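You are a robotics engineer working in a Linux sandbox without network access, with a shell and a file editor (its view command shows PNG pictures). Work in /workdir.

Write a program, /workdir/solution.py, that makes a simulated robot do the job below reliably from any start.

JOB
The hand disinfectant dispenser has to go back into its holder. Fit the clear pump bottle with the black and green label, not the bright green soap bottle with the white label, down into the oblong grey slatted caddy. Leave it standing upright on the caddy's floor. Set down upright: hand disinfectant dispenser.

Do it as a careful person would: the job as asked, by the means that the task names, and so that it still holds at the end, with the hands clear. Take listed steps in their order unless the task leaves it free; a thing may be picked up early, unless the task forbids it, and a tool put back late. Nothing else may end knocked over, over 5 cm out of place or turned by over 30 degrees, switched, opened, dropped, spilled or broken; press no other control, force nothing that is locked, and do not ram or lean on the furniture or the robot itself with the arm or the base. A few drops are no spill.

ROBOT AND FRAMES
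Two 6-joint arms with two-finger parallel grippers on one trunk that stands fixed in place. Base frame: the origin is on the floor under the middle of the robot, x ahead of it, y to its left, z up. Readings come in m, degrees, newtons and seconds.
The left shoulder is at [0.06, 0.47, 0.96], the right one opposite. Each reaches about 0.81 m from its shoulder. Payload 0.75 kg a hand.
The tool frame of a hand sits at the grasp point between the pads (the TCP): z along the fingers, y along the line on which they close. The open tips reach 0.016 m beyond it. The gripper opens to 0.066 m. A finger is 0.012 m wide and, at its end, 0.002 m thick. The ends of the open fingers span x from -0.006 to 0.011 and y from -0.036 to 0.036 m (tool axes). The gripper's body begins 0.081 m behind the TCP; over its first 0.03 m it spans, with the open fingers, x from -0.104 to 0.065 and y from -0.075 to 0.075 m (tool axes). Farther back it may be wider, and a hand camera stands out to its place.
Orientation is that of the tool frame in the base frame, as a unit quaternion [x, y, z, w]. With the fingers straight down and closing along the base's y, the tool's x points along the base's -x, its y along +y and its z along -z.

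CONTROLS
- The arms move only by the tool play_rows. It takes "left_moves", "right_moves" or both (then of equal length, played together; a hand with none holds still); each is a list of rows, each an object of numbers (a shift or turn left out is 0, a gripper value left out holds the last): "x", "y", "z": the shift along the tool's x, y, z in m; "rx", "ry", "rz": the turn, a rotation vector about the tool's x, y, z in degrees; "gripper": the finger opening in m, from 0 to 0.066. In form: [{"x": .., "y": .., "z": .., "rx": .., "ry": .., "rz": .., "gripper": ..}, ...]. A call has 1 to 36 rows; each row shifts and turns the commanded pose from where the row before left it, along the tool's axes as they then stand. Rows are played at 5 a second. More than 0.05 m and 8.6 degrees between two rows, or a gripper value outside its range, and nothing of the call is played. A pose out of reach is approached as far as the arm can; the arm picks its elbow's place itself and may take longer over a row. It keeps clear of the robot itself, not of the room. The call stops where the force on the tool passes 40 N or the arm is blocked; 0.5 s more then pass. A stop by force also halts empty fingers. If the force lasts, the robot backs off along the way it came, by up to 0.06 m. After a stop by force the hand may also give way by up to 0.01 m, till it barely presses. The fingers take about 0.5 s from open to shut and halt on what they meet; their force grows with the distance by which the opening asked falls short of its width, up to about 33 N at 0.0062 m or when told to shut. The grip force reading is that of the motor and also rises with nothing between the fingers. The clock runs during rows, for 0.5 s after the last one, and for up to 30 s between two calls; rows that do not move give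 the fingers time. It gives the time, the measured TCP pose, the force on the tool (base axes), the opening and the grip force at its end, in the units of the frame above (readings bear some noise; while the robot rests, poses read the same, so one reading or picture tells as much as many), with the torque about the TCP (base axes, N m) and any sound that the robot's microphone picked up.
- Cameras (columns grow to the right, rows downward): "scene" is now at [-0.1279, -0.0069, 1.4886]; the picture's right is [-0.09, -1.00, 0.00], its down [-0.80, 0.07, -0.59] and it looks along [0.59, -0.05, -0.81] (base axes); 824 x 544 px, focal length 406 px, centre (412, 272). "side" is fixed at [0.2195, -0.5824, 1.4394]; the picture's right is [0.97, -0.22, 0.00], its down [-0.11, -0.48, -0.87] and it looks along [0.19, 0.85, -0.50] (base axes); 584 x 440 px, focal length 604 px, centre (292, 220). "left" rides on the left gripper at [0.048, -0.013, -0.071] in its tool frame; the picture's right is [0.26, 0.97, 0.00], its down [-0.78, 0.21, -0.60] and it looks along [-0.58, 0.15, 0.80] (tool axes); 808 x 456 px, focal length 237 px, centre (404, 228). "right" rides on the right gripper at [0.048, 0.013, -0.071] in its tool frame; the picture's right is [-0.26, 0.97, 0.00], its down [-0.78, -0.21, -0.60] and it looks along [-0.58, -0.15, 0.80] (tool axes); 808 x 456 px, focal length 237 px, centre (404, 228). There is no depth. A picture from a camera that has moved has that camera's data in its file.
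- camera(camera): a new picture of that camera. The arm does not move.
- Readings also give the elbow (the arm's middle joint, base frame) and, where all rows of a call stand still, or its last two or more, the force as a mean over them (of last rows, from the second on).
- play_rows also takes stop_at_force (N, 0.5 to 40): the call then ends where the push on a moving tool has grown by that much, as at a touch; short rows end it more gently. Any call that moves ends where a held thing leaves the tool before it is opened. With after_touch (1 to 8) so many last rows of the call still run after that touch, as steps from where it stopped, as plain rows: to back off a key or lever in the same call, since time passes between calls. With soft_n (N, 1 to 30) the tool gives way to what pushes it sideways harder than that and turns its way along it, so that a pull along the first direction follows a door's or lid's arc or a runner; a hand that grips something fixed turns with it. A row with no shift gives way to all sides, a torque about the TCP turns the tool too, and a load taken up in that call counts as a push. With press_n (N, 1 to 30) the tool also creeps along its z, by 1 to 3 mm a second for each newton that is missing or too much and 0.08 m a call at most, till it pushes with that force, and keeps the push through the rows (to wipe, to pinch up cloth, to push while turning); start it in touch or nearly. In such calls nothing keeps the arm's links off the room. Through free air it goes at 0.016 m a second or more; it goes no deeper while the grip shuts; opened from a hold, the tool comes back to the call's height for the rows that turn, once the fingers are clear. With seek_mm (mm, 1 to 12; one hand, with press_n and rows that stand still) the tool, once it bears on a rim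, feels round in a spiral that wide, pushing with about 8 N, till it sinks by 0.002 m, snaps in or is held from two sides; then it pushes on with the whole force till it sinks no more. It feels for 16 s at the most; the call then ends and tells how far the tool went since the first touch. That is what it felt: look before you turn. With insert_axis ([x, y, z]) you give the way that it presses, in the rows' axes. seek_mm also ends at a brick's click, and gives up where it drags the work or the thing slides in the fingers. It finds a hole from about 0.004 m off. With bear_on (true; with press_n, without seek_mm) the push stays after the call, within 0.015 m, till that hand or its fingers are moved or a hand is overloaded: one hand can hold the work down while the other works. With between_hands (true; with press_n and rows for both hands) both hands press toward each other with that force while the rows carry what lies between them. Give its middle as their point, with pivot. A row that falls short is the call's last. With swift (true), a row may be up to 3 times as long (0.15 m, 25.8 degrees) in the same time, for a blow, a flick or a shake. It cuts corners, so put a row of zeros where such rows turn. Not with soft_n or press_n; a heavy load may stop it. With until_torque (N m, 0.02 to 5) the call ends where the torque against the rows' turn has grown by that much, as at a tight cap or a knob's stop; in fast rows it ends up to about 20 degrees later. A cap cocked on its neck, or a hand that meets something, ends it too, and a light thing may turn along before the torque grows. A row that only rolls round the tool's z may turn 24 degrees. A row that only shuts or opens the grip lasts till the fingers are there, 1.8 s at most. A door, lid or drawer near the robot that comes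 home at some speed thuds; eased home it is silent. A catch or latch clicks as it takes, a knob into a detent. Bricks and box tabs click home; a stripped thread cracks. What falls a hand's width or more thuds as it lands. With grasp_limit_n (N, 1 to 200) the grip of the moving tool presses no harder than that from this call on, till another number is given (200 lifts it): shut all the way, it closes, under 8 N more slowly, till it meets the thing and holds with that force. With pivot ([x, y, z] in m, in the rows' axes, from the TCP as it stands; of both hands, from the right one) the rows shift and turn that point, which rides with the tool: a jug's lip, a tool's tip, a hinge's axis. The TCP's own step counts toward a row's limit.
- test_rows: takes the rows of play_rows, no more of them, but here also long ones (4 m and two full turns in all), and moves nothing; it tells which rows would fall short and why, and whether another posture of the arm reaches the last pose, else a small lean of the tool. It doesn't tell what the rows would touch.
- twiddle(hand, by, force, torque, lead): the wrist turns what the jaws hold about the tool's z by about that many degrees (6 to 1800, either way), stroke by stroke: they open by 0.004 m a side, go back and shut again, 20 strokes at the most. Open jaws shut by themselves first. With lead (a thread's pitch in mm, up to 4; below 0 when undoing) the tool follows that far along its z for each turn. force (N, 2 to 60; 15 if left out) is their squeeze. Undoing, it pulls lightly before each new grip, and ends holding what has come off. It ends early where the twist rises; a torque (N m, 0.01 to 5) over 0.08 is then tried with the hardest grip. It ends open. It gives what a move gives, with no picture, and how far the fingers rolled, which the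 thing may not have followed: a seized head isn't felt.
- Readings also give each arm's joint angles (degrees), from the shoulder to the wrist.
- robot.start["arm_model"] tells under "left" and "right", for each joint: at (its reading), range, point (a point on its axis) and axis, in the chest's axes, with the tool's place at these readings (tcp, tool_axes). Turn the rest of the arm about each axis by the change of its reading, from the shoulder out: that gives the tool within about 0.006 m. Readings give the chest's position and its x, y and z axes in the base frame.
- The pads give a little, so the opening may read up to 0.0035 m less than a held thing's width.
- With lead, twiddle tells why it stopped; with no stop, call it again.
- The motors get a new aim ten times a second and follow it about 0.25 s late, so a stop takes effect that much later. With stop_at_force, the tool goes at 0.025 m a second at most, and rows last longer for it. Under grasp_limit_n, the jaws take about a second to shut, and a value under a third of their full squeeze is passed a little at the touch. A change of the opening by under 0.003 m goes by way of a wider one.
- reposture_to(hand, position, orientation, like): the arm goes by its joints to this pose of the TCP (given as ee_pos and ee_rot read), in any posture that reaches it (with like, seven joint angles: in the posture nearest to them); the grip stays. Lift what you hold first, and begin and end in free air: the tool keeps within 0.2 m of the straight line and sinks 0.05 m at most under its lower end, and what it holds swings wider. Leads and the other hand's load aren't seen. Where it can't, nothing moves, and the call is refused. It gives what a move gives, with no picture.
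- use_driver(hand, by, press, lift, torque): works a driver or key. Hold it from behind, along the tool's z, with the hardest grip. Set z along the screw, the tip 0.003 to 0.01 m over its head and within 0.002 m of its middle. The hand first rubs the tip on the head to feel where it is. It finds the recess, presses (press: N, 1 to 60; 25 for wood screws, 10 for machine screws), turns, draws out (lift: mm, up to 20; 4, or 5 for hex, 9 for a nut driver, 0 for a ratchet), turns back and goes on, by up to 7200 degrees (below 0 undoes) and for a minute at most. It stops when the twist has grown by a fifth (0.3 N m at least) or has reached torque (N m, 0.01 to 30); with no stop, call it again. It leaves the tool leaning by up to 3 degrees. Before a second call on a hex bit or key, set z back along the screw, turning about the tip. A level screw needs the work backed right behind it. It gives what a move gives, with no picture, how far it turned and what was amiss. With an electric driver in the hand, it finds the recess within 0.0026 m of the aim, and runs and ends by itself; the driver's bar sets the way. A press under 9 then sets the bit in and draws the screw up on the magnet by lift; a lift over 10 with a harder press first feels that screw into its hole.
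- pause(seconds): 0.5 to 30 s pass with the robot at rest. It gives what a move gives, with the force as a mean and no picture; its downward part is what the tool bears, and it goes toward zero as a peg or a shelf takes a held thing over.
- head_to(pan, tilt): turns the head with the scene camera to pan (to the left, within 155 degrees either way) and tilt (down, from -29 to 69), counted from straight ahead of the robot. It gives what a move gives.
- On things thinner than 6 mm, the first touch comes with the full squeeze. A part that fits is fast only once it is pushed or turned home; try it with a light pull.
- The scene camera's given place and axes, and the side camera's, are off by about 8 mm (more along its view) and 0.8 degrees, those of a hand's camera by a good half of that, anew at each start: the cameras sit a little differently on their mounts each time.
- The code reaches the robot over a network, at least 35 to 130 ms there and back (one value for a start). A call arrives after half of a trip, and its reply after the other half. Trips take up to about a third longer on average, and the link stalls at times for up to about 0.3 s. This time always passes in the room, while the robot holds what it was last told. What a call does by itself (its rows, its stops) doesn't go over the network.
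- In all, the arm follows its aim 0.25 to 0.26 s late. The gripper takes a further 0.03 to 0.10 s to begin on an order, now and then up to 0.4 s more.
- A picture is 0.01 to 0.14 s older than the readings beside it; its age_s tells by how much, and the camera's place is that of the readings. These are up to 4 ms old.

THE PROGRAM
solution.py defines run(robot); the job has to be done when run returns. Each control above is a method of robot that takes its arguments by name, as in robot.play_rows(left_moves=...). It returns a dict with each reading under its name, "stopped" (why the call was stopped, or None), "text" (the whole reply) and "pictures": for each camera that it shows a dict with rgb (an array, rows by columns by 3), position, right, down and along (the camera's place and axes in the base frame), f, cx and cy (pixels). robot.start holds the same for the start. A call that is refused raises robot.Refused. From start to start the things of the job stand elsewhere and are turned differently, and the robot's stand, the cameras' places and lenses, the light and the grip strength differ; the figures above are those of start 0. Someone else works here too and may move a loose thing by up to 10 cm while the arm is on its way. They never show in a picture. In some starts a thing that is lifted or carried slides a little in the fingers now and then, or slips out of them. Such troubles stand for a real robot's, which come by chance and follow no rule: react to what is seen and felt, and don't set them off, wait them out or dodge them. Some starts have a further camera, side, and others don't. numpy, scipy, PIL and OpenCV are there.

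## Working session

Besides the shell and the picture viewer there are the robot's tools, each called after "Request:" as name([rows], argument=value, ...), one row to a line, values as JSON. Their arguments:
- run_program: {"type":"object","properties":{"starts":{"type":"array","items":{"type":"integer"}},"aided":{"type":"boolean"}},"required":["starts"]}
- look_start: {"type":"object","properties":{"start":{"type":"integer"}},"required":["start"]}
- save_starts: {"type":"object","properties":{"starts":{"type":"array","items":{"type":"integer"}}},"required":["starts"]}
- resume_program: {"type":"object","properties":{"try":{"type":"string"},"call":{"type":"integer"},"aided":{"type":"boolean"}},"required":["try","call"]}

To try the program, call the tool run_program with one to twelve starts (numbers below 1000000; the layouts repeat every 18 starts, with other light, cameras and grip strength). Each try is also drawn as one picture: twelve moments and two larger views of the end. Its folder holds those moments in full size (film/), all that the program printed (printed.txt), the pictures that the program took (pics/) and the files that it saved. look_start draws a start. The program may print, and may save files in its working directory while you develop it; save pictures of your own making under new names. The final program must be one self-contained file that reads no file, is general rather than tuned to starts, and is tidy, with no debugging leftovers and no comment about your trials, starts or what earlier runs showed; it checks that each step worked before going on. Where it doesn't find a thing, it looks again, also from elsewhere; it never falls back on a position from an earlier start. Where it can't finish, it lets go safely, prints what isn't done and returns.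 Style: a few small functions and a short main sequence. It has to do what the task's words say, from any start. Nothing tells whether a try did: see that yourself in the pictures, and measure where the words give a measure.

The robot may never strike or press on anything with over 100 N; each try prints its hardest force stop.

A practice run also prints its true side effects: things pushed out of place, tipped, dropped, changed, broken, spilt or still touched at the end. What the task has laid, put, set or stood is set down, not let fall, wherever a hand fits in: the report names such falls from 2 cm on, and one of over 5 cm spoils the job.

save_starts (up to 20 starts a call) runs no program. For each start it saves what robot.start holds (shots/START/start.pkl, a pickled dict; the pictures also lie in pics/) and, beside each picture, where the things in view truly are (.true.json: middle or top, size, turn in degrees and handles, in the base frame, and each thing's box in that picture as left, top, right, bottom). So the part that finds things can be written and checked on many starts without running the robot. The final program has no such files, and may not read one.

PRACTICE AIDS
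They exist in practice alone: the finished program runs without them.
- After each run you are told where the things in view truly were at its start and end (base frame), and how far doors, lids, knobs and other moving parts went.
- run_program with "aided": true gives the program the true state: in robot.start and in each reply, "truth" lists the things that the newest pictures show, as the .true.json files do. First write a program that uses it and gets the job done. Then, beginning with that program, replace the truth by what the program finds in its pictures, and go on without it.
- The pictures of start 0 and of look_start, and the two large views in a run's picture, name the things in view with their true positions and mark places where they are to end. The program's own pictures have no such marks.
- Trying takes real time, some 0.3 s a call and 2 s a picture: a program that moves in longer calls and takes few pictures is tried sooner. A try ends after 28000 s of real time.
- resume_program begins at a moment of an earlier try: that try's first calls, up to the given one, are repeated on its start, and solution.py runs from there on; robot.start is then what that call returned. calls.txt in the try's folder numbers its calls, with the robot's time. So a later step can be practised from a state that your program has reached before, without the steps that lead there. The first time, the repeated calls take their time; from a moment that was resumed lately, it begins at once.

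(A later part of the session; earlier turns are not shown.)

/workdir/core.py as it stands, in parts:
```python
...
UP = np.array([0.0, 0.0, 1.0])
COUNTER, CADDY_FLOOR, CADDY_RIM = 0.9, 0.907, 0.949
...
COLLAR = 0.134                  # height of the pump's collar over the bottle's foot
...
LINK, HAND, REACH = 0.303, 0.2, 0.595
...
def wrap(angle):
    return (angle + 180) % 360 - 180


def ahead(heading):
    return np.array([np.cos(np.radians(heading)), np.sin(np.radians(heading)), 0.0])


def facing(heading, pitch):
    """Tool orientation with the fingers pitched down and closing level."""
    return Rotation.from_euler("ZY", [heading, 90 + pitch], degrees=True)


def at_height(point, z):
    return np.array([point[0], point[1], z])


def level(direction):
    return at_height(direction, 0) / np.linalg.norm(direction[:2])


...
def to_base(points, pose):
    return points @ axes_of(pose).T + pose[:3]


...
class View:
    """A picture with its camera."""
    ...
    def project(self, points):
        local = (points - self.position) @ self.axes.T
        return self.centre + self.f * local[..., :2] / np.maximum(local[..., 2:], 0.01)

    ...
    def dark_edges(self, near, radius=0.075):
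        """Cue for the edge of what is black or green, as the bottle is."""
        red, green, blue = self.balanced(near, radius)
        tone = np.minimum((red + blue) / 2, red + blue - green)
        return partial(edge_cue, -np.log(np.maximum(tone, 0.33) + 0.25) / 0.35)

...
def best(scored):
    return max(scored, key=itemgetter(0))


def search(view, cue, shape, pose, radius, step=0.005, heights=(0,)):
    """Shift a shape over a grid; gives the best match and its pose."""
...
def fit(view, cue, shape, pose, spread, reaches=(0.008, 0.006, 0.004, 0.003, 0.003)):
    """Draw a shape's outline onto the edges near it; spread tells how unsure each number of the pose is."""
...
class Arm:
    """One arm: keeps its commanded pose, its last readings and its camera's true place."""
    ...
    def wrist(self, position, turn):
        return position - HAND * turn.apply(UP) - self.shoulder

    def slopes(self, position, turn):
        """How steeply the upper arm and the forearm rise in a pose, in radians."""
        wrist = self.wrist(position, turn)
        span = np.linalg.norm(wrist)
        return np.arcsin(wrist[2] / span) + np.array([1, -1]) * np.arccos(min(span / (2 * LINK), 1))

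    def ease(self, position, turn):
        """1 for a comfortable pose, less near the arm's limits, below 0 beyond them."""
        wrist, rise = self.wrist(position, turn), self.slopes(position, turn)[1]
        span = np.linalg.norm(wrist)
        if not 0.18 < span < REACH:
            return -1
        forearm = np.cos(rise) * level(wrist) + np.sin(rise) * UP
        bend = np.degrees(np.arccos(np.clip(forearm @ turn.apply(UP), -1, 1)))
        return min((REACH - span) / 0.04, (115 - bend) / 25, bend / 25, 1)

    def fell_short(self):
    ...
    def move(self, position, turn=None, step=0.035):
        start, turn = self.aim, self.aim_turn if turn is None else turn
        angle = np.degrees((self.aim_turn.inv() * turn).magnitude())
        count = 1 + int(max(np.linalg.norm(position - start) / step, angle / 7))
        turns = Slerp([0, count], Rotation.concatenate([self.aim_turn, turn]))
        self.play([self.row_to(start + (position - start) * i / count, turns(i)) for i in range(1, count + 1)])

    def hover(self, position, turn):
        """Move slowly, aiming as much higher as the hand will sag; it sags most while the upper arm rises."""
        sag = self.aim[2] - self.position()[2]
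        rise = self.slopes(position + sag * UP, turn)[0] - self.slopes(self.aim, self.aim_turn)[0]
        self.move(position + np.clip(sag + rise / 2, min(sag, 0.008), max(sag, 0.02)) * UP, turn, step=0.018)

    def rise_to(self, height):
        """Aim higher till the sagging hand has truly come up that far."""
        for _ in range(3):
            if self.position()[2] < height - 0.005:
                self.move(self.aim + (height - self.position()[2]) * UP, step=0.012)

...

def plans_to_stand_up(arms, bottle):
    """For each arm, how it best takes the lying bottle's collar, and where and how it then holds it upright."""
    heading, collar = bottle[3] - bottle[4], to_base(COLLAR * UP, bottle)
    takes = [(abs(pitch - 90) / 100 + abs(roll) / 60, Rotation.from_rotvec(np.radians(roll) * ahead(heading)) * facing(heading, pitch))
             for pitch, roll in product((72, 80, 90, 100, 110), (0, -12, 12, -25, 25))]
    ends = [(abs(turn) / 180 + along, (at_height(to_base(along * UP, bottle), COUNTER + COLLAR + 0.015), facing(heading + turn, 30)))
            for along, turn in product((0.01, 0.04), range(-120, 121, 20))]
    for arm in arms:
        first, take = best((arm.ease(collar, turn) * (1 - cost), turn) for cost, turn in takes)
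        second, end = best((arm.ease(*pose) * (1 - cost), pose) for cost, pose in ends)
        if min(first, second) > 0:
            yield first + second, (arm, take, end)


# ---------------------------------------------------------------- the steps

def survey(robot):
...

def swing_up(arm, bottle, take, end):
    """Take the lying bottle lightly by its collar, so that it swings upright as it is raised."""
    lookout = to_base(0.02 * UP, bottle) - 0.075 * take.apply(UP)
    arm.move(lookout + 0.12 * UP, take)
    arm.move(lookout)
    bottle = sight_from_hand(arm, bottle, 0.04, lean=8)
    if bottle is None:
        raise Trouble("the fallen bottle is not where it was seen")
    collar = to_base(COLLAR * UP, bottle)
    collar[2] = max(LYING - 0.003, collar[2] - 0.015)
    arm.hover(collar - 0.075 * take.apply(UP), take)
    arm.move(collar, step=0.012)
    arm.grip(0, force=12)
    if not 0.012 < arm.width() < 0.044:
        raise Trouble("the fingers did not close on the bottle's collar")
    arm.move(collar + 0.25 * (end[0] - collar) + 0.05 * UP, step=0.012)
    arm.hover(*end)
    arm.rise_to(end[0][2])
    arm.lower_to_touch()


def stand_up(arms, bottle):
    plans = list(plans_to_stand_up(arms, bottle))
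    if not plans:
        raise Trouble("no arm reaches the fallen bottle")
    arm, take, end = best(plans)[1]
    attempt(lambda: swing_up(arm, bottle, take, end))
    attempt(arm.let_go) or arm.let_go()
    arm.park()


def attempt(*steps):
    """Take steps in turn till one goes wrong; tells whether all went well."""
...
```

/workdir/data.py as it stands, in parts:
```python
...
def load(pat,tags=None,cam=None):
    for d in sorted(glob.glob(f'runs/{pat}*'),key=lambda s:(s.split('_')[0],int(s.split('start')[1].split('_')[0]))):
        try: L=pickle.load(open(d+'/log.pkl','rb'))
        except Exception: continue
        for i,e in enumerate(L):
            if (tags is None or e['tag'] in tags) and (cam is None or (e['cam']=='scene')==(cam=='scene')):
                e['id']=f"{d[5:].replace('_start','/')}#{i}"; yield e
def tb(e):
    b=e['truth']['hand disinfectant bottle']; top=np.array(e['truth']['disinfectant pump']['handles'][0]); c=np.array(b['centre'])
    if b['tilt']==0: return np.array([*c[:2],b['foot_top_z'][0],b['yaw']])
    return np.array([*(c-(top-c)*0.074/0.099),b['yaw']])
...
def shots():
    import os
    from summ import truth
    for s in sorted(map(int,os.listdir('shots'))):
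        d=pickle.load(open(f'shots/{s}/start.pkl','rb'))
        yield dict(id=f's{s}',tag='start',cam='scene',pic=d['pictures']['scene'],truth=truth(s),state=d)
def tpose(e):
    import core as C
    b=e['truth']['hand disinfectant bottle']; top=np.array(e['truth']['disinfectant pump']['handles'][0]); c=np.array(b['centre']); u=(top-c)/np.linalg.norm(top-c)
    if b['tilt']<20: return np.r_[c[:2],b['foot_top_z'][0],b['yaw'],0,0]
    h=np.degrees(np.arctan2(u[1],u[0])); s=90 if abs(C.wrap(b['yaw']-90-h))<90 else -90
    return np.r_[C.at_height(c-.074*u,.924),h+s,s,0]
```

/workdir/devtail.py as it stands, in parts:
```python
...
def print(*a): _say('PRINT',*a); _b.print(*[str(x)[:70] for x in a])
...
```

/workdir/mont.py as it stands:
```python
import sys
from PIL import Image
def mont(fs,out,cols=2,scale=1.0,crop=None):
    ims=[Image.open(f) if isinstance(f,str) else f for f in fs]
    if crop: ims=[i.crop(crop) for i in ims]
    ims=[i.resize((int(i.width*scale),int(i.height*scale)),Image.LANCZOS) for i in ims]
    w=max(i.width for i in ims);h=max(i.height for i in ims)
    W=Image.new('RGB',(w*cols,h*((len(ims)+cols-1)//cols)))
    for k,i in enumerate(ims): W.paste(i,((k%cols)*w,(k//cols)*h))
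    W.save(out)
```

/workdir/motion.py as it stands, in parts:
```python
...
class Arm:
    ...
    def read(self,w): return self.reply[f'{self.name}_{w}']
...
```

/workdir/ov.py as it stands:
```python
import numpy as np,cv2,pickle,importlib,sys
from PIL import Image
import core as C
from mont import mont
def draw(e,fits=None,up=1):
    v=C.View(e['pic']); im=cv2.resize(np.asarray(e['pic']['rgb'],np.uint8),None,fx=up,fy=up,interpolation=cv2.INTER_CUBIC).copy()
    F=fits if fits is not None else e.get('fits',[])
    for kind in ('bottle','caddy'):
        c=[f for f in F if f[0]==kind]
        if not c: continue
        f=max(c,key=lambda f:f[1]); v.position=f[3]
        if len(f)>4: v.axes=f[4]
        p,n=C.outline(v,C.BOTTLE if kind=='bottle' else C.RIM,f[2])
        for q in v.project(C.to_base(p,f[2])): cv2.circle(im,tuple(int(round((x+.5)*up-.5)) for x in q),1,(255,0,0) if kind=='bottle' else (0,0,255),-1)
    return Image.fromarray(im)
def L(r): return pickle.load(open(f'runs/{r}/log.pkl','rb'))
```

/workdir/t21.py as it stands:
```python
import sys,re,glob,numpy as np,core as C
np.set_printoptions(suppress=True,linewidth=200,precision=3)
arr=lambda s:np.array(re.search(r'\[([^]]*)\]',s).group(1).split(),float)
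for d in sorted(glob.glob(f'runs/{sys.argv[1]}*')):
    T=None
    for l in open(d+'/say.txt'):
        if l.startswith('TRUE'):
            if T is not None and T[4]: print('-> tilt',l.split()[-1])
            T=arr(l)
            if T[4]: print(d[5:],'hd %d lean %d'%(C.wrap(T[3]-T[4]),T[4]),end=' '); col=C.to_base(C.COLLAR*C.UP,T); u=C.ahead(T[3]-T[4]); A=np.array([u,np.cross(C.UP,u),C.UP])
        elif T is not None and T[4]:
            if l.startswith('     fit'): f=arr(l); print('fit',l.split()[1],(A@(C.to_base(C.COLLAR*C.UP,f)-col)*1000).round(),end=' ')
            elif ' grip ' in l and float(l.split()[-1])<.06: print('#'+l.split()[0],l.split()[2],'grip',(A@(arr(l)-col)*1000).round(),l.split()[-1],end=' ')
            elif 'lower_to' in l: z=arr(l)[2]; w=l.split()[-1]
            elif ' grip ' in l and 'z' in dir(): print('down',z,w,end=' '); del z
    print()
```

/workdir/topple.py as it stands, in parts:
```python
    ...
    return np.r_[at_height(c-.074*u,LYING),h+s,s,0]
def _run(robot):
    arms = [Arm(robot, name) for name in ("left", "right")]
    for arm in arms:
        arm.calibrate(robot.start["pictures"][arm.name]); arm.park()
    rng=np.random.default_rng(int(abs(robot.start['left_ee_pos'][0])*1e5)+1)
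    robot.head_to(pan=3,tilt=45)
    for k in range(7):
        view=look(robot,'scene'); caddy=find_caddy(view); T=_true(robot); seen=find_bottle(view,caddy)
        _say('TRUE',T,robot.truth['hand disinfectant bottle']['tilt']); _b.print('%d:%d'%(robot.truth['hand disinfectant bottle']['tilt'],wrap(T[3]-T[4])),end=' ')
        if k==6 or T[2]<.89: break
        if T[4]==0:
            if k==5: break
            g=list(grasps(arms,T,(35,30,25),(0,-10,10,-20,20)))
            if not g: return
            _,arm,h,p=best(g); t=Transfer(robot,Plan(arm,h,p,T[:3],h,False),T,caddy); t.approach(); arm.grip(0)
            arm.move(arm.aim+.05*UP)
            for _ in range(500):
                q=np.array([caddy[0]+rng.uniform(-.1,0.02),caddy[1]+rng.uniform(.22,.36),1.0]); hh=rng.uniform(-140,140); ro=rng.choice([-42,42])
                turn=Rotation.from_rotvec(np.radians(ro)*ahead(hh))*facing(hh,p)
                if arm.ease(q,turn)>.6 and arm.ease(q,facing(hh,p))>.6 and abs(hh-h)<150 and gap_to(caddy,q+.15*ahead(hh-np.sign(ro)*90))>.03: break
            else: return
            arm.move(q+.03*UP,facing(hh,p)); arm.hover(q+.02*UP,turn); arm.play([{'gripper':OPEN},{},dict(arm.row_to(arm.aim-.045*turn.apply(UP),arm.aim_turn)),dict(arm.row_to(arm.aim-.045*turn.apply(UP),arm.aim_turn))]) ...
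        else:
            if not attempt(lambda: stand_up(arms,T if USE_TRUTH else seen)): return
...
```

Request:
run_program(starts=[200,202,204,205,207,209], aided=true)

```text
start 200: the program ran to its end; ended at 152 s after 100 calls; force stops 0; side effects: hand rub tipped; picture: runs/022_start200/film.png
truly, at the start (base frame, m): hand disinfectant bottle middle [0.451, 0.117, 0.974], turned 38.0 degrees; sink caddy top [0.46, -0.08, 0.907], turned -90.0 degrees; disinfectant pump middle [0.448, 0.109, 1.065], slid to -0.0 (shut 0.0, open 0.009); sink caddy middle [0.46, -0.08, 0.926], turned -90.0 degrees; drip tray middle [0.46, -0.08, 0.908], turned -90.0 degrees; steel wool tuft middle [0.458, -0.144, 0.915], turned -90.0 degrees; dish brush middle [0.54, 0.42, 0.92], turned -90.0 degrees; store cupboard drawer middle [0.55, -0.092, 0.777], slid to 0.0 (shut 0.0, open 0.595); dish cloth middle [0.711, 0.119, 0.914], its own corners [[0.672, 0.15, 0.901], [0.628, 0.075, 0.902], [0.794, 0.048, 0.901], [0.803, 0.218, 0.904]], 29% lying open
truly, at the end (base frame, m): hand disinfectant bottle middle [0.41, 0.252, 0.924], turned -103.0 degrees; sink caddy top [0.46, -0.08, 0.907], turned -90.0 degrees; sink plug middle [0.36, -0.6, 0.913], turned -90.0 degrees; dish brush middle [0.539, 0.426, 0.92], turned -92.0 degrees; mug middle [0.61, 0.63, 0.947], turned -120.0 degrees; teaspoon middle [0.57, 0.79, 0.907], turned -80.0 degrees; disinfectant pump middle [0.501, 0.239, 0.928], slid to -0.0 (shut 0.0, open 0.009)
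truly, parts that move: disinfectant pump slides from 0 (shut) to 9 (open) mm: -0 at the start, -0 to -0 on the way, -0 at the end; store cupboard drawer slides from 0 (shut) to 595 (open) mm: 0 at the start, 0 to 0 on the way, 0 at the end; pan cupboard drawer slides from 0 (shut) to 595 (open) mm: 0 at the start, 0 to 0 on the way, 0 at the end; soap dispenser pump slides from 0 (shut) to 13 (open) mm: -0 at the start, -0 to -0 on the way, -0 at the end
0:38 0:-44 0:-23 90:-25 90:-51 Trouble: the fallen bottle is not where it was seen
90:-13 90:-12

start 202: the program ran to its end; ended at 138 s after 86 calls; force stops 0; side effects: none; picture: runs/022_start202/film.png
truly, at the start (base frame, m): hand disinfectant bottle middle [0.37, 0.233, 0.974], turned -14.0 degrees; sink caddy top [0.46, -0.03, 0.907], turned -90.0 degrees; disinfectant pump middle [0.362, 0.23, 1.065], slid to -0.0 (shut 0.0, open 0.009); sink plug middle [0.36, -0.55, 0.913], turned -90.0 degrees; sink caddy middle [0.46, -0.03, 0.926], turned -90.0 degrees; drip tray middle [0.46, -0.03, 0.908], turned -90.0 degrees; steel wool tuft middle [0.458, -0.094, 0.915], turned -90.0 degrees; dish brush middle [0.54, 0.47, 0.92], turned -90.0 degrees; rubber glove middle [0.657, -0.315, 0.924]
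truly, at the end (base frame, m): hand disinfectant bottle middle [0.467, 0.327, 0.974], turned 171.0 degrees; sink caddy top [0.46, -0.03, 0.907], turned -90.0 degrees; sink plug middle [0.36, -0.55, 0.913], turned -90.0 degrees; disinfectant pump middle [0.475, 0.331, 1.065], slid to -0.0 (shut 0.0, open 0.009); dish brush middle [0.54, 0.47, 0.92], turned -90.0 degrees; mug middle [0.61, 0.68, 0.947], turned -120.0 degrees; sink plug middle [0.36, -0.85, 0.913], turned -90.0 degrees
truly, parts that move: disinfectant pump slides from 0 (shut) to 9 (open) mm: -0 at the start, -0 to -0 on the way, -0 at the end; store cupboard drawer slides from 0 (shut) to 595 (open) mm: 0 at the start, 0 to 0 on the way, 0 at the end; pan cupboard drawer slides from 0 (shut) to 595 (open) mm: 0 at the start, 0 to 0 on the way, 0 at the end
0:-14 0:-124 89:122 0:130 0:-149 0:171

start 204: the program ran to its end; ended at 116 s after 81 calls; force stops 0; side effects: none; picture: runs/022_start204/film.png
truly, at the start (base frame, m): hand disinfectant bottle middle [0.29, 0.157, 0.974], turned -70.0 degrees; sink caddy top [0.46, -0.08, 0.907], turned -90.0 degrees; disinfectant pump middle [0.283, 0.162, 1.065], slid to -0.0 (shut 0.0, open 0.009); sink caddy middle [0.46, -0.08, 0.926], turned -90.0 degrees; steel wool tuft middle [0.458, -0.144, 0.915], turned -90.0 degrees; drip tray middle [0.46, -0.08, 0.908], turned -90.0 degrees; dish brush middle [0.54, 0.42, 0.92], turned -90.0 degrees; store cupboard drawer middle [0.55, -0.092, 0.777], slid to 0.0 (shut 0.0, open 0.595); dish cloth middle [0.711, 0.119, 0.914], its own corners [[0.672, 0.15, 0.901], [0.628, 0.075, 0.902], [0.794, 0.048, 0.901], [0.803, 0.218, 0.904]], 29% lying open
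truly, at the end (base frame, m): hand disinfectant bottle middle [0.482, 0.128, 0.974], turned -22.0 degrees; sink caddy top [0.46, -0.08, 0.907], turned -90.0 degrees; sink plug middle [0.36, -0.6, 0.913], turned -90.0 degrees; dish brush middle [0.54, 0.42, 0.92], turned -90.0 degrees; mug middle [0.61, 0.63, 0.947], turned -120.0 degrees; teaspoon middle [0.57, 0.79, 0.907], turned -80.0 degrees
truly, parts that move: disinfectant pump slides from 0 (shut) to 9 (open) mm: -0 at the start, -0 to -0 on the way, -0 at the end; store cupboard drawer slides from 0 (shut) to 595 (open) mm: 0 at the start, 0 to 0 on the way, 0 at the end; pan cupboard drawer slides from 0 (shut) to 595 (open) mm: 0 at the start, 0 to 0 on the way, 0 at the end; soap dispenser pump slides from 0 (shut) to 13 (open) mm: -0 at the start, -0 to -0 on the way, -0 at the end
0:-70 0:-59 0:-85 0:-94 0:41 0:-22

start 205: the program ran to its end; ended at 154 s after 105 calls; force stops 0; side effects: none; picture: runs/022_start205/film.png
truly, at the start (base frame, m): hand disinfectant bottle middle [0.508, 0.291, 0.974], turned 30.0 degrees; sink caddy top [0.51, -0.03, 0.907], turned -90.0 degrees; steel wool tuft middle [0.508, -0.094, 0.915], turned -90.0 degrees; sink caddy middle [0.51, -0.03, 0.926], turned -90.0 degrees; drip tray middle [0.51, -0.03, 0.908], turned -90.0 degrees; disinfectant pump middle [0.504, 0.283, 1.065], slid to -0.0 (shut 0.0, open 0.009); teaspoon middle [0.62, 0.84, 0.907], turned -80.0 degrees
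truly, at the end (base frame, m): hand disinfectant bottle middle [0.397, 0.221, 0.974], turned -64.0 degrees; sink caddy top [0.51, -0.03, 0.907], turned -90.0 degrees; sink plug middle [0.41, -0.55, 0.913], turned -90.0 degrees; disinfectant pump middle [0.389, 0.225, 1.065], slid to -0.0 (shut 0.0, open 0.009); dish brush middle [0.59, 0.47, 0.92], turned -90.0 degrees; sink plug middle [0.41, -0.85, 0.913], turned -90.0 degrees
truly, parts that move: disinfectant pump slides from 0 (shut) to 9 (open) mm: -0 at the start, -0 to -0 on the way, -0 at the end; store cupboard drawer slides from 0 (shut) to 595 (open) mm: 0 at the start, 0 to 0 on the way, 0 at the end; pan cupboard drawer slides from 0 (shut) to 595 (open) mm: 0 at the start, 0 to 0 on the way, 0 at the end
0:30 0:-47 0:26 0:5 0:42 90:62 0:-64

start 207: the program ran to its end; ended at 135 s after 91 calls; force stops 0; side effects: none; picture: runs/022_start207/film.png
truly, at the start (base frame, m): hand disinfectant bottle middle [0.365, 0.072, 0.974], turned -172.0 degrees; sink caddy top [0.46, -0.13, 0.907], turned -90.0 degrees; disinfectant pump middle [0.371, 0.078, 1.065], slid to -0.0 (shut 0.0, open 0.009); sink caddy middle [0.46, -0.13, 0.926], turned -90.0 degrees; drip tray middle [0.46, -0.13, 0.908], turned -90.0 degrees; steel wool tuft middle [0.458, -0.194, 0.915], turned -90.0 degrees; dish brush middle [0.54, 0.37, 0.92], turned -90.0 degrees; store cupboard drawer middle [0.55, -0.142, 0.777], slid to 0.0 (shut 0.0, open 0.595)
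truly, at the end (base frame, m): hand disinfectant bottle middle [0.419, 0.136, 0.974], turned -163.0 degrees; sink caddy top [0.46, -0.13, 0.907], turned -90.0 degrees; sink plug middle [0.36, -0.65, 0.913], turned -90.0 degrees; mug middle [0.61, 0.58, 0.947], turned -120.0 degrees; dish brush middle [0.54, 0.37, 0.92], turned -90.0 degrees; teaspoon middle [0.57, 0.74, 0.907], turned -80.0 degrees; disinfectant pump middle [0.424, 0.143, 1.065], slid to -0.0 (shut 0.0, open 0.009)
truly, parts that move: disinfectant pump slides from 0 (shut) to 9 (open) mm: -0 at the start, -0 to -0 on the way, -0 at the end; store cupboard drawer slides from 0 (shut) to 595 (open) mm: 0 at the start, 0 to 0 on the way, 0 at the end; pan cupboard drawer slides from 0 (shut) to 595 (open) mm: 0 at the start, 0 to 0 on the way, 0 at the end; soap dispenser pump slides from 0 (shut) to 13 (open) mm: -0 at the start, -0 to -0 on the way, -0 at the end
0:-172 0:-175 0:101 90:-123 0:166 0:-163

start 209: the program ran to its end; ended at 132 s after 81 calls; force stops 0; side effects: none; picture: runs/022_start209/film.png
truly, at the start (base frame, m): hand disinfectant bottle middle [0.361, 0.139, 0.974], turned -122.0 degrees; sink caddy top [0.51, -0.13, 0.907], turned -90.0 degrees; disinfectant pump middle [0.36, 0.148, 1.065], slid to -0.0 (shut 0.0, open 0.009); steel wool tuft middle [0.508, -0.194, 0.915], turned -90.0 degrees; sink caddy middle [0.51, -0.13, 0.926], turned -90.0 degrees; drip tray middle [0.51, -0.13, 0.908], turned -90.0 degrees; dish brush middle [0.59, 0.37, 0.92], turned -90.0 degrees; store cupboard drawer middle [0.6, -0.142, 0.777], slid to 0.0 (shut 0.0, open 0.595)
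truly, at the end (base frame, m): hand disinfectant bottle middle [0.528, 0.107, 0.974], turned -102.0 degrees; sink caddy top [0.51, -0.13, 0.907], turned -90.0 degrees; sink plug middle [0.41, -0.65, 0.913], turned -90.0 degrees; mug middle [0.66, 0.58, 0.947], turned -120.0 degrees; dish brush middle [0.59, 0.37, 0.92], turned -90.0 degrees; teaspoon middle [0.62, 0.74, 0.907], turned -80.0 degrees
truly, parts that move: disinfectant pump slides from 0 (shut) to 9 (open) mm: -0 at the start, -0 to -0 on the way, -0 at the end; store cupboard drawer slides from 0 (shut) to 595 (open) mm: 0 at the start, 0 to 0 on the way, 0 at the end; pan cupboard drawer slides from 0 (shut) to 595 (open) mm: 0 at the start, 0 to 0 on the way, 0 at the end; soap dispenser pump slides from 0 (shut) to 13 (open) mm: -0 at the start, -0 to -0 on the way, -0 at the end
0:-122 0:-83 0:30 0:-106 0:31 0:-102
```

```bash
cd /workdir && python t21.py 022 | grep .; f(){ awk -v a=$2 -v b=$3 '($1+0>=a&&$1+0<=b)' runs/022_start$1/say.txt | sed 's/  */ /g' | cut -c1-100; echo; }; n=$(grep -m1 swing_up runs/022_start200/say.txt | cut -d' ' -f1); f 200 $n $((n+20))
```

```text
022_start200 hd -25 lean -90 fit 0.74 [10.  1. -1.] #59 l grip [11.  1.  2.] 0.0309 down 1.04 0.0309 -> tilt 90
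022_start200 hd -51 lean -90 fit 0.28 [  8. -34.   3.] -> tilt 90
022_start200 hd -13 lean -90 fit 0.77 [3. 0. 0.] #86 l grip [ 5. -1.  0.] 0.0313 down 1.033 0.0313 -> tilt 90
022_start200 hd -12 lean -90 
022_start202 hd 122 lean 90 fit 0.71 [ 6. -9. -1.] #44 l grip [ 3. -8. -2.] 0.0308 down 1.038 0.0304 -> tilt 0
022_start205 hd 62 lean -90 fit 0.89 [  6.  13. -16.] #91 l grip [ 7. 13. -5.] 0.0308 down 1.031 0.031 -> tilt 0
022_start207 hd -123 lean -90 fit 0.8 [-10.  -5. -20.] #59 l grip [-10.  -4.   2.] 0.0345 down 1.024 0.0328 -> tilt 0
54 82.8s l swing_up [0.441 0.304 1.118] err [-2. 4. 0.] F [-14. 7. -11.] w 0.066
55 84.3s l swing_up [0.443 0.302 1.002] err [0. 1. 5.] F [ 4. -1. 6.] w 0.066
56 PIC 13 left sight_from_hand true [0.482, 0.248, 0.924] -115.0 90 caddy [0.46, -0.08] -90.0
57 86.5s l swing_up [0.533 0.226 0.992] err [-1. 2. 1.] F [-19. 10. -6.] w 0.066
58 88.3s l swing_up [0.547 0.219 0.928] err [ 1. -1. 7.] F [ 4. -1. 6.] w 0.066
59 91.0s l grip [0.547 0.219 0.926] err [ 1. -0. 5.] F [ 3. -0. 7.] w 0.0309
60 93.2s l swing_up [0.52 0.238 0.98 ] err [ -1. -1. -23.] F [ 3. -2. -8.] w 0.0309
61 95.4s l swing_up [0.448 0.297 1.063] err [ 3. -2. -9.] F [14. -4. 0.] w 0.0309
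62 96.6s l lower_to_touch [0.446 0.298 1.056] err [ 0. -2. -3.] F [11. -2. 2.] w 0.0309
63 97.6s l lower_to_touch [0.444 0.298 1.051] err [-1. -1. 2.] F [ 4. -0. 4.] w 0.0309
64 98.7s l lower_to_touch [0.445 0.299 1.044] err [-1. -1. 5.] F [0. 2. 6.] w 0.0309
65 99.7s l lower_to_touch [0.444 0.298 1.04 ] err [-1. -1. 11.] F [2. 0. 8.] w 0.0309
66 100.5s l let_go [0.443 0.299 1.037] err [-2. -0. 1.] F [-6. -1. -2.] w 0.0309
67 101.9s l grip [0.443 0.299 1.038] err [-2. -0. 1.] F [ 1. -2. 2.] w 0.066
68 103.1s l let_go [0.422 0.323 1.05 ] err [ 2. -2. -4.] F [14. -3. 0.] w 0.066
69 104.3s l let_go [0.387 0.358 1.054] err [ 2. -2. 0.] F [13. -2. 1.] w 0.066
70 105.6s l park [0.384 0.36 1.143] err [-1. 1. -7.] F [ 2. -2. -8.] w 0.066
71 107.8s l park [0.326 0.549 1.196] err [-4. -1. -4.] F [ -6. -5. -12.] w 0.066
72 PIC 14 scene _run true [0.45, 0.275, 0.924] -142.0 90 caddy [0.46, -0.08] -90.0
73 112.8s l swing_up [0.433 0.345 1.12 ] err [-3. 3. 1.] F [-14. 6. -10.] w 0.066
74 114.3s l swing_up [0.437 0.343 0.998] err [ 1. 0. -1.] F [10. -2. 4.] w 0.066
```

```bash
cd /workdir && cat > solution.py <<'E'
import numpy as np
from scipy.spatial.transform import Rotation as R
def run(robot):
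    q=R.from_quat(robot.start['left_ee_rot']); b=-q.apply([0,0,1])*[1,1,0]; b/=np.linalg.norm(b)
    def shot():
        robot.camera(camera='left'); c=robot.camera(camera='side')
        print([(t.get('centre'),t.get('tilt'),t.get('yaw')) for t in c.get('truth',[]) if 'disinf' in t['name']])
    shot(); robot.play_rows(left_moves=[{'gripper':.066}]); shot()
    r=robot.play_rows(left_moves=[dict(zip('xyz',q.inv().apply(b*.01).tolist()))]*3); shot()
    r=robot.play_rows(left_moves=[dict(zip('xyz',q.inv().apply(b*.01).tolist()))]*5); shot()
E
```

```text
(no output)
```

Request:
resume_program(try="022_start200", call=66, aided=true)

```text
start 200: the program ran to its end; ended at 106 s after 11 calls; force stops 0; side effects: hand rub tipped; picture: runs/023_start200/film.png
truly, at the start (base frame, m): hand disinfectant bottle middle [0.451, 0.117, 0.974], turned 38.0 degrees; sink caddy top [0.46, -0.08, 0.907], turned -90.0 degrees; disinfectant pump middle [0.448, 0.109, 1.065], slid to -0.0 (shut 0.0, open 0.009); sink caddy middle [0.46, -0.08, 0.926], turned -90.0 degrees; drip tray middle [0.46, -0.08, 0.908], turned -90.0 degrees; steel wool tuft middle [0.458, -0.144, 0.915], turned -90.0 degrees; dish brush middle [0.54, 0.42, 0.92], turned -90.0 degrees; store cupboard drawer middle [0.55, -0.092, 0.777], slid to 0.0 (shut 0.0, open 0.595); dish cloth middle [0.711, 0.119, 0.914], its own corners [[0.672, 0.15, 0.901], [0.628, 0.075, 0.902], [0.794, 0.048, 0.901], [0.803, 0.218, 0.904]], 29% lying open
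truly, at the end (base frame, m): hand disinfectant bottle middle [0.449, 0.274, 0.924], turned -141.0 degrees; sink caddy top [0.46, -0.08, 0.907], turned -90.0 degrees; dish brush middle [0.539, 0.426, 0.92], turned -92.0 degrees; disinfectant pump middle [0.512, 0.207, 0.929], slid to -0.0 (shut 0.0, open 0.009); sink plug middle [0.36, -0.6, 0.913], turned -90.0 degrees; pan cupboard drawer middle [0.55, 0.517, 0.777], slid to 0.0 (shut 0.0, open 0.595); mug middle [0.61, 0.63, 0.947], turned -120.0 degrees; dish cloth middle [0.711, 0.119, 0.914], its own corners [[0.672, 0.15, 0.901], [0.628, 0.075, 0.902], [0.794, 0.048, 0.901], [0.803, 0.218, 0.904]], 29% lying open; side plate middle [0.785, 0.34, 0.91], turned -90.0 degrees; cereal bowl middle [0.765, 0.55, 0.934], turned -90.0 degrees
truly, parts that move: disinfectant pump slides from 0 (shut) to 9 (open) mm: -0 at the start, -0 to -0 on the way, -0 at the end; store cupboard drawer slides from 0 (shut) to 595 (open) mm: 0 at the start, 0 to 0 on the way, 0 at the end; pan cupboard drawer slides from 0 (shut) to 595 (open) mm: 0 at the start, 0 to 0 on the way, 0 at the end; soap dispenser pump slides from 0 (shut) to 13 (open) mm: -0 at the start, -0 to -0 on the way, -0 at the end
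[([0.414, 0.323, 0.973], 33, -141.0), ([0.451, 0.296, 1.052], None, None)]
[([0.449, 0.274, 0.924], 90, -141.0), ([0.512, 0.207, 0.929], None, None)]
[([0.449, 0.274, 0.924], 90, -141.0), ([0.512, 0.207, 0.929], None, None)]
[([0.449, 0.274, 0.924], 90, -141.0), ([0.512, 0.207, 0.929], None, None)]
```

```bash
cd /workdir && python - <<'E'
from ov import *
import glob
d=sorted(glob.glob('runs/*_start200'))[-1]
l=sorted(glob.glob(d+'/pics/*left.png'))[-4:]; s=sorted(glob.glob(d+'/pics/*side.png'))[-4:]
e=L('022_start200')[15]
mont([Image.open(f).crop((200,0,600,456)) for f in l]+[Image.open(f).crop((250,70,450,298)).resize((400,456)) for f in s[:3]]+[draw(e).crop((200,0,600,456))],'pics/a.png',4,.85)
E
```

```text
(no output)
```

View /workdir/pics/a.png

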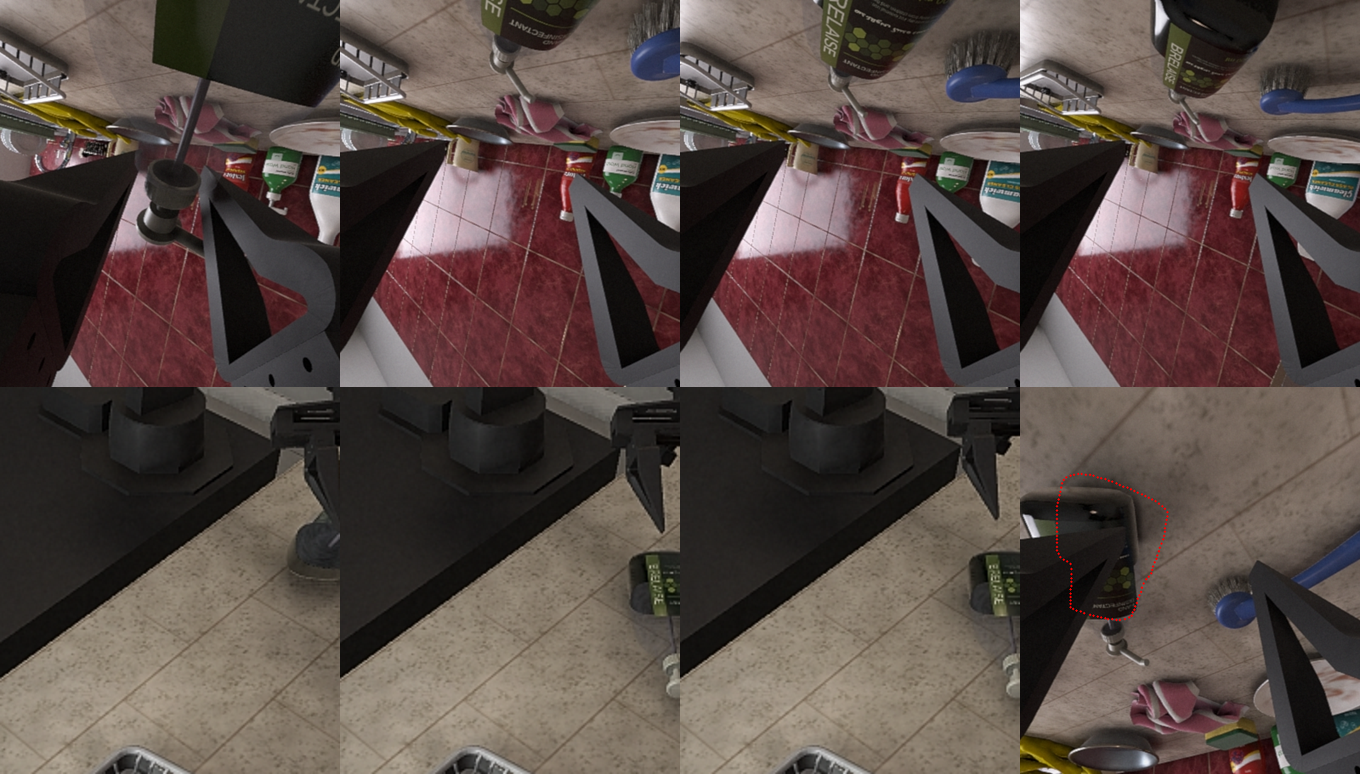

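```bash
cd /workdir && cat > t26.py <<'E'
from ov import *
from data import *
import sys
ims=[]
for e in load(sys.argv[1],['_run','survey'],'scene'):
    T=tpose(e)
    if not T[4]: continue
    v=C.View(e['pic']); F=[f for f in e['fits'] if f[0]=='bottle']; f=max(F,key=lambda f:f[1])
    cue=v.dark_edges(T); m,p=C.fit(v,cue,C.BOTTLE,C.search(v,cue,C.BOTTLE,T,.025)[1],[.02,.02,0,40,0,0])
    ok=f[2][4]==T[4] and abs(C.wrap(f[2][3]-T[3]))<15
    print(e['id'],'%.2f'%f[1],'' if ok else ('WRONG',f[2],T,m,p))
    if not ok:
        c=(v.project(T[:3])*6).astype(int); box=(c[0]-300,c[1]-240,c[0]+300,c[1]+200)
        ims+=[draw(e,up=6).crop(box),draw(e,[('bottle',m,p,v.position)],6).crop(box)]
if ims: mont(ims,'pics/a.png',2,.8)
E
python t26.py 022
```

```text
022/200#12 0.89 
022/200#14 0.89 
022/200#16 0.91 
022/200#18 0.93 
022/202#8 0.73 
022/205#21 0.80 
022/207#13 0.91 
```

View /workdir/pics/a.png

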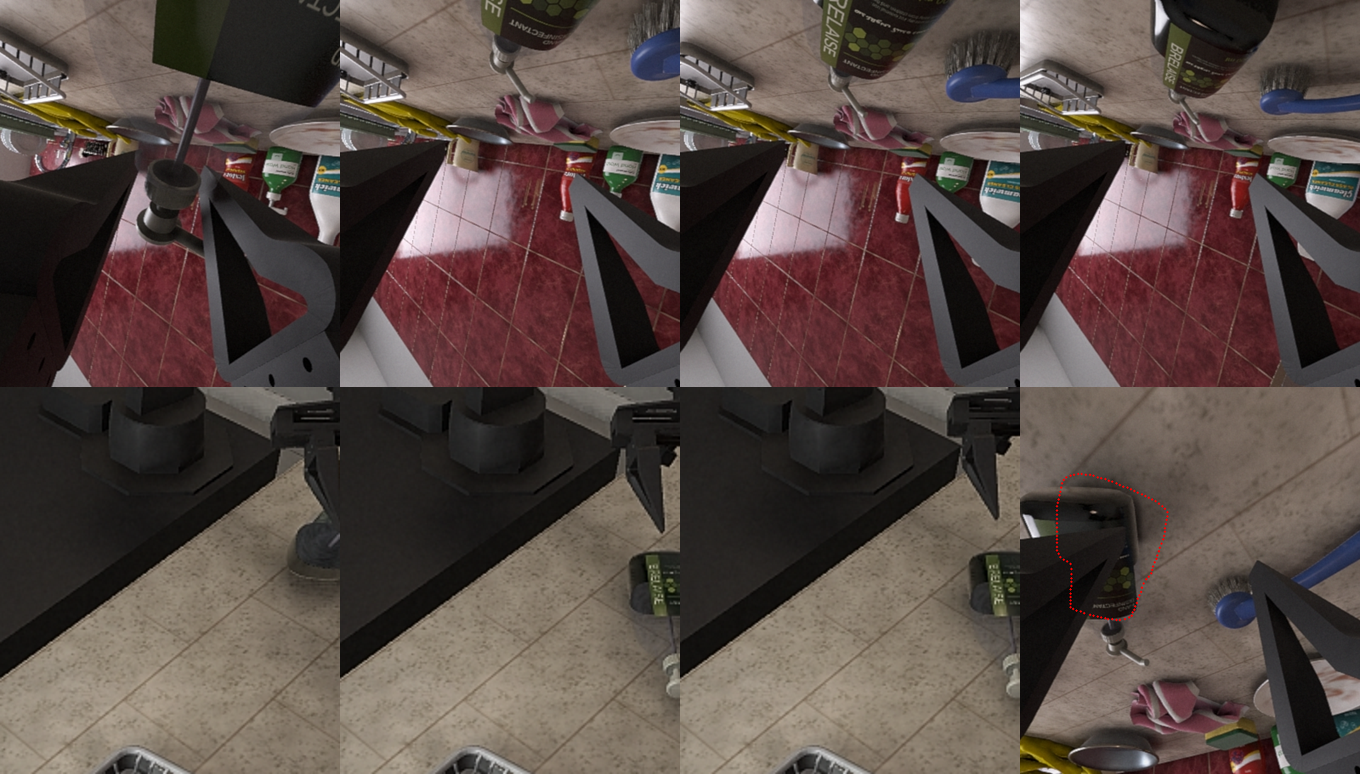

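```bash
cd /workdir && grep -E "PIC 1[456] " runs/022_start200/say.txt; python - <<'E'
from data import *
prev=None
for e in load('0[012][0-9]'):
    b=e['truth'].get('hand disinfectant bottle'); c=e['truth'].get('sink caddy')
    if not b or not c: continue
    cur=(e['id'].split('#')[0],e['tag'],np.array(b['centre']),np.array(c['centre']))
    if prev and prev[0]==cur[0]:
        if e['tag']=='sight_from_hand' and prev[1] in('survey','_run','sight_from_hand') and np.linalg.norm(cur[2]-prev[2])>.01: print('bottle',e['id'],cur[2]-prev[2])
        if np.linalg.norm(cur[3]-prev[3])>.01: print('caddy',e['id'],cur[3]-prev[3])
    prev=cur
E
```

```text
72   PIC 14 scene _run true [0.45, 0.275, 0.924] -142.0 90 caddy [0.46, -0.08] -90.0
75   PIC 15 left sight_from_hand true [0.428, 0.236, 0.924] -122.0 90 caddy [0.46, -0.08] -90.0
80   PIC 16 scene _run true [0.419, 0.224, 0.924] -103.0 90 caddy [0.46, -0.08] -90.0
caddy 003/2#5 [-0.006 -0.068  0.   ]
caddy 003/5#5 [ 0.037 -0.117  0.   ]
caddy 008/30#9 [0.02  0.    0.024]
bottle 019/201#15 [ 0.033  0.006 -0.169]
bottle 019/201#17 [-0.001  0.026 -0.17 ]
bottle 022/200#15 [-0.022 -0.039  0.   ]
```

```bash
cd /workdir && python - <<'E'
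s=open('core.py').read()
def rep(a,b):
    global s
    assert s.count(a)==1,(a,s.count(a))
    s=s.replace(a,b)
a=s.index('def plans_to_stand_up'); b=s.index('# ---------------------------------------------------------------- the steps')
s=s[:a]+'''def plans_to_stand_up(arms, bottle):
    """Ways to take the lying bottle's collar from above and swing it up over its foot, each with its merit."""
    heading, collar = bottle[3] - bottle[4], to_base(COLLAR * UP, bottle)
    top = at_height(to_base(0.025 * UP, bottle), COUNTER + COLLAR + 0.02)
    shares = np.linspace(0, 1, 5)
    places = [collar + (top - collar) * [share, share, np.sqrt(share)] for share in shares]
    for arm, pitch, roll, turn in product(arms, (75, 90, 105), (0, -13, 13, -26, 26), range(-120, 121, 20)):
        take = Rotation.from_rotvec(np.radians(roll) * ahead(heading)) * facing(heading, pitch)
        turns = Slerp([0, 1], Rotation.concatenate([take, facing(heading + turn, max(pitch - 85, 0))]))
        swing = list(zip(places, turns(shares)))
        ease = min(arm.ease(*pose) for pose in swing)
        if ease > 0:
            yield min(ease, 0.8) + pitch / 100 - abs(roll) / 80 - abs(turn) / 400, (arm, swing)


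'''+s[b:]
rep('''def swing_up(arm, bottle, take, end):
    """Take the lying bottle lightly by its collar, so that it swings upright as it is raised."""
''','''def swing_up(arm, bottle, swing):
    """Take the lying bottle lightly by its collar, turn it upright and set it on the counter."""
    take = swing[0][1]
''')
rep('''    arm.move(collar + 0.25 * (end[0] - collar) + 0.05 * UP, step=0.012)
    arm.hover(*end)
    arm.rise_to(end[0][2])
''','''    for pose in swing[1:]:
        arm.hover(*pose)
''')
rep('force=12)','force=10)')
rep('''    arm, take, end = best(plans)[1]
    attempt(lambda: swing_up(arm, bottle, take, end))''','''    arm, swing = best(plans)[1]
    attempt(lambda: swing_up(arm, bottle, swing))''')
open('core.py','w').write(s)
s=open('topple.py').read()
rep('rng.choice([-42,42])','rng.choice([-58,58])')
rep("arm.hover(q+.02*UP,turn)","arm.hover(q-.005*UP,turn)")
rep("arm.ease(q,turn)>.6 and","arm.ease(q,turn)>.6 and abs(_j7(arm,q,turn))<150 and")
s=s.replace('def _run(robot):','''def _j7(arm,q,turn):
    w=arm.wrist(q,turn); r=arm.slopes(q,turn)[1]; f=np.cos(r)*level(w)+np.sin(r)*UP; l=turn.inv().apply(f)
    return np.degrees(np.arctan2(l[1],-l[0]))
def _run(robot):''')
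open('topple.py','w').write(s)
E
cat > t20.py <<'E'
import core as C, numpy as np, pickle, time
from data import *
class R: pass
rng=np.random.default_rng(0); res=[]; t=time.time()
def joints(arm,q,turn):
    w=arm.wrist(q,turn); r=arm.slopes(q,turn)[1]; f=np.cos(r)*C.level(w)+np.sin(r)*C.UP; l=turn.inv().apply(f); z=turn.apply(C.UP)
    s=np.cross(C.UP,C.level(w)); d=np.cross(s,f)
    return np.degrees(np.arctan2(z@s,z@d)),np.degrees(np.arctan2(l[1],-l[0]))
for e in list(shots())[:18:2]:
    r=R(); r.start=e['state']; arms=[C.Arm(r,n) for n in('left','right')]
    try: b=tb(e)
    except KeyError: continue
    for h in range(-180,180,30):
        u=C.ahead(h); foot=C.at_height(b[:3]+u*rng.uniform(0,.05)+rng.normal(0,.025,3),.924)
        P=list(C.plans_to_stand_up(arms,np.r_[foot,h+90,90,0]))
        if P:
            m,(a,sw)=C.best(P); J=np.unwrap(np.array([joints(a,*p) for p in sw]),period=360,axis=0)
            res.append((h,1,min(a.ease(*p) for p in sw),*abs(J).max(0)))
        else: res.append((h,0,0,0,0))
res=np.array(res); print(res[:,1].mean(),np.percentile(res[res[:,1]>0,2:],[0,10,50,90,100],axis=0).T,(time.time()-t)/len(res))
E
python t20.py; cat core.py devtail.py topple.py > solution.py
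```

```text
0.9166666666666666 [[  0.167   0.734   0.967   1.      1.   ]
 [ 30.794  66.997  71.386 110.997 145.018]
 [ 94.055 102.73  119.754 148.741 256.231]] 0.10172118964018645
```

```bash
cd /workdir && python - <<'E'
s=open('core.py').read()
def rep(a,b):
    global s
    assert s.count(a)==1,(a,s.count(a))
    s=s.replace(a,b)
rep('''        forearm = np.cos(rise) * level(wrist) + np.sin(rise) * UP
        bend = np.degrees(np.arccos(np.clip(forearm @ turn.apply(UP), -1, 1)))
        return min((REACH - span) / 0.04, (115 - bend) / 25, bend / 25, 1)
''','''        x, y, z = turn.inv().apply(np.cos(rise) * level(wrist) + np.sin(rise) * UP)
        bend, twist = np.degrees([np.arctan2(np.hypot(x, y), z), np.arctan2(abs(y), -x)])
        return min((REACH - span) / 0.04, (115 - bend) / 25, bend / 25, (160 - twist) / 25, 1)
''')
open('core.py','w').write(s)
E
python t20.py; cat core.py devtail.py topple.py > solution.py
```

```text
0.9166666666666666 [[  0.167   0.667   0.902   1.      1.   ]
 [ 23.724  67.107  73.412 110.538 145.018]
 [ 94.055 101.855 119.677 141.014 153.54 ]] 0.0964963678960447
```

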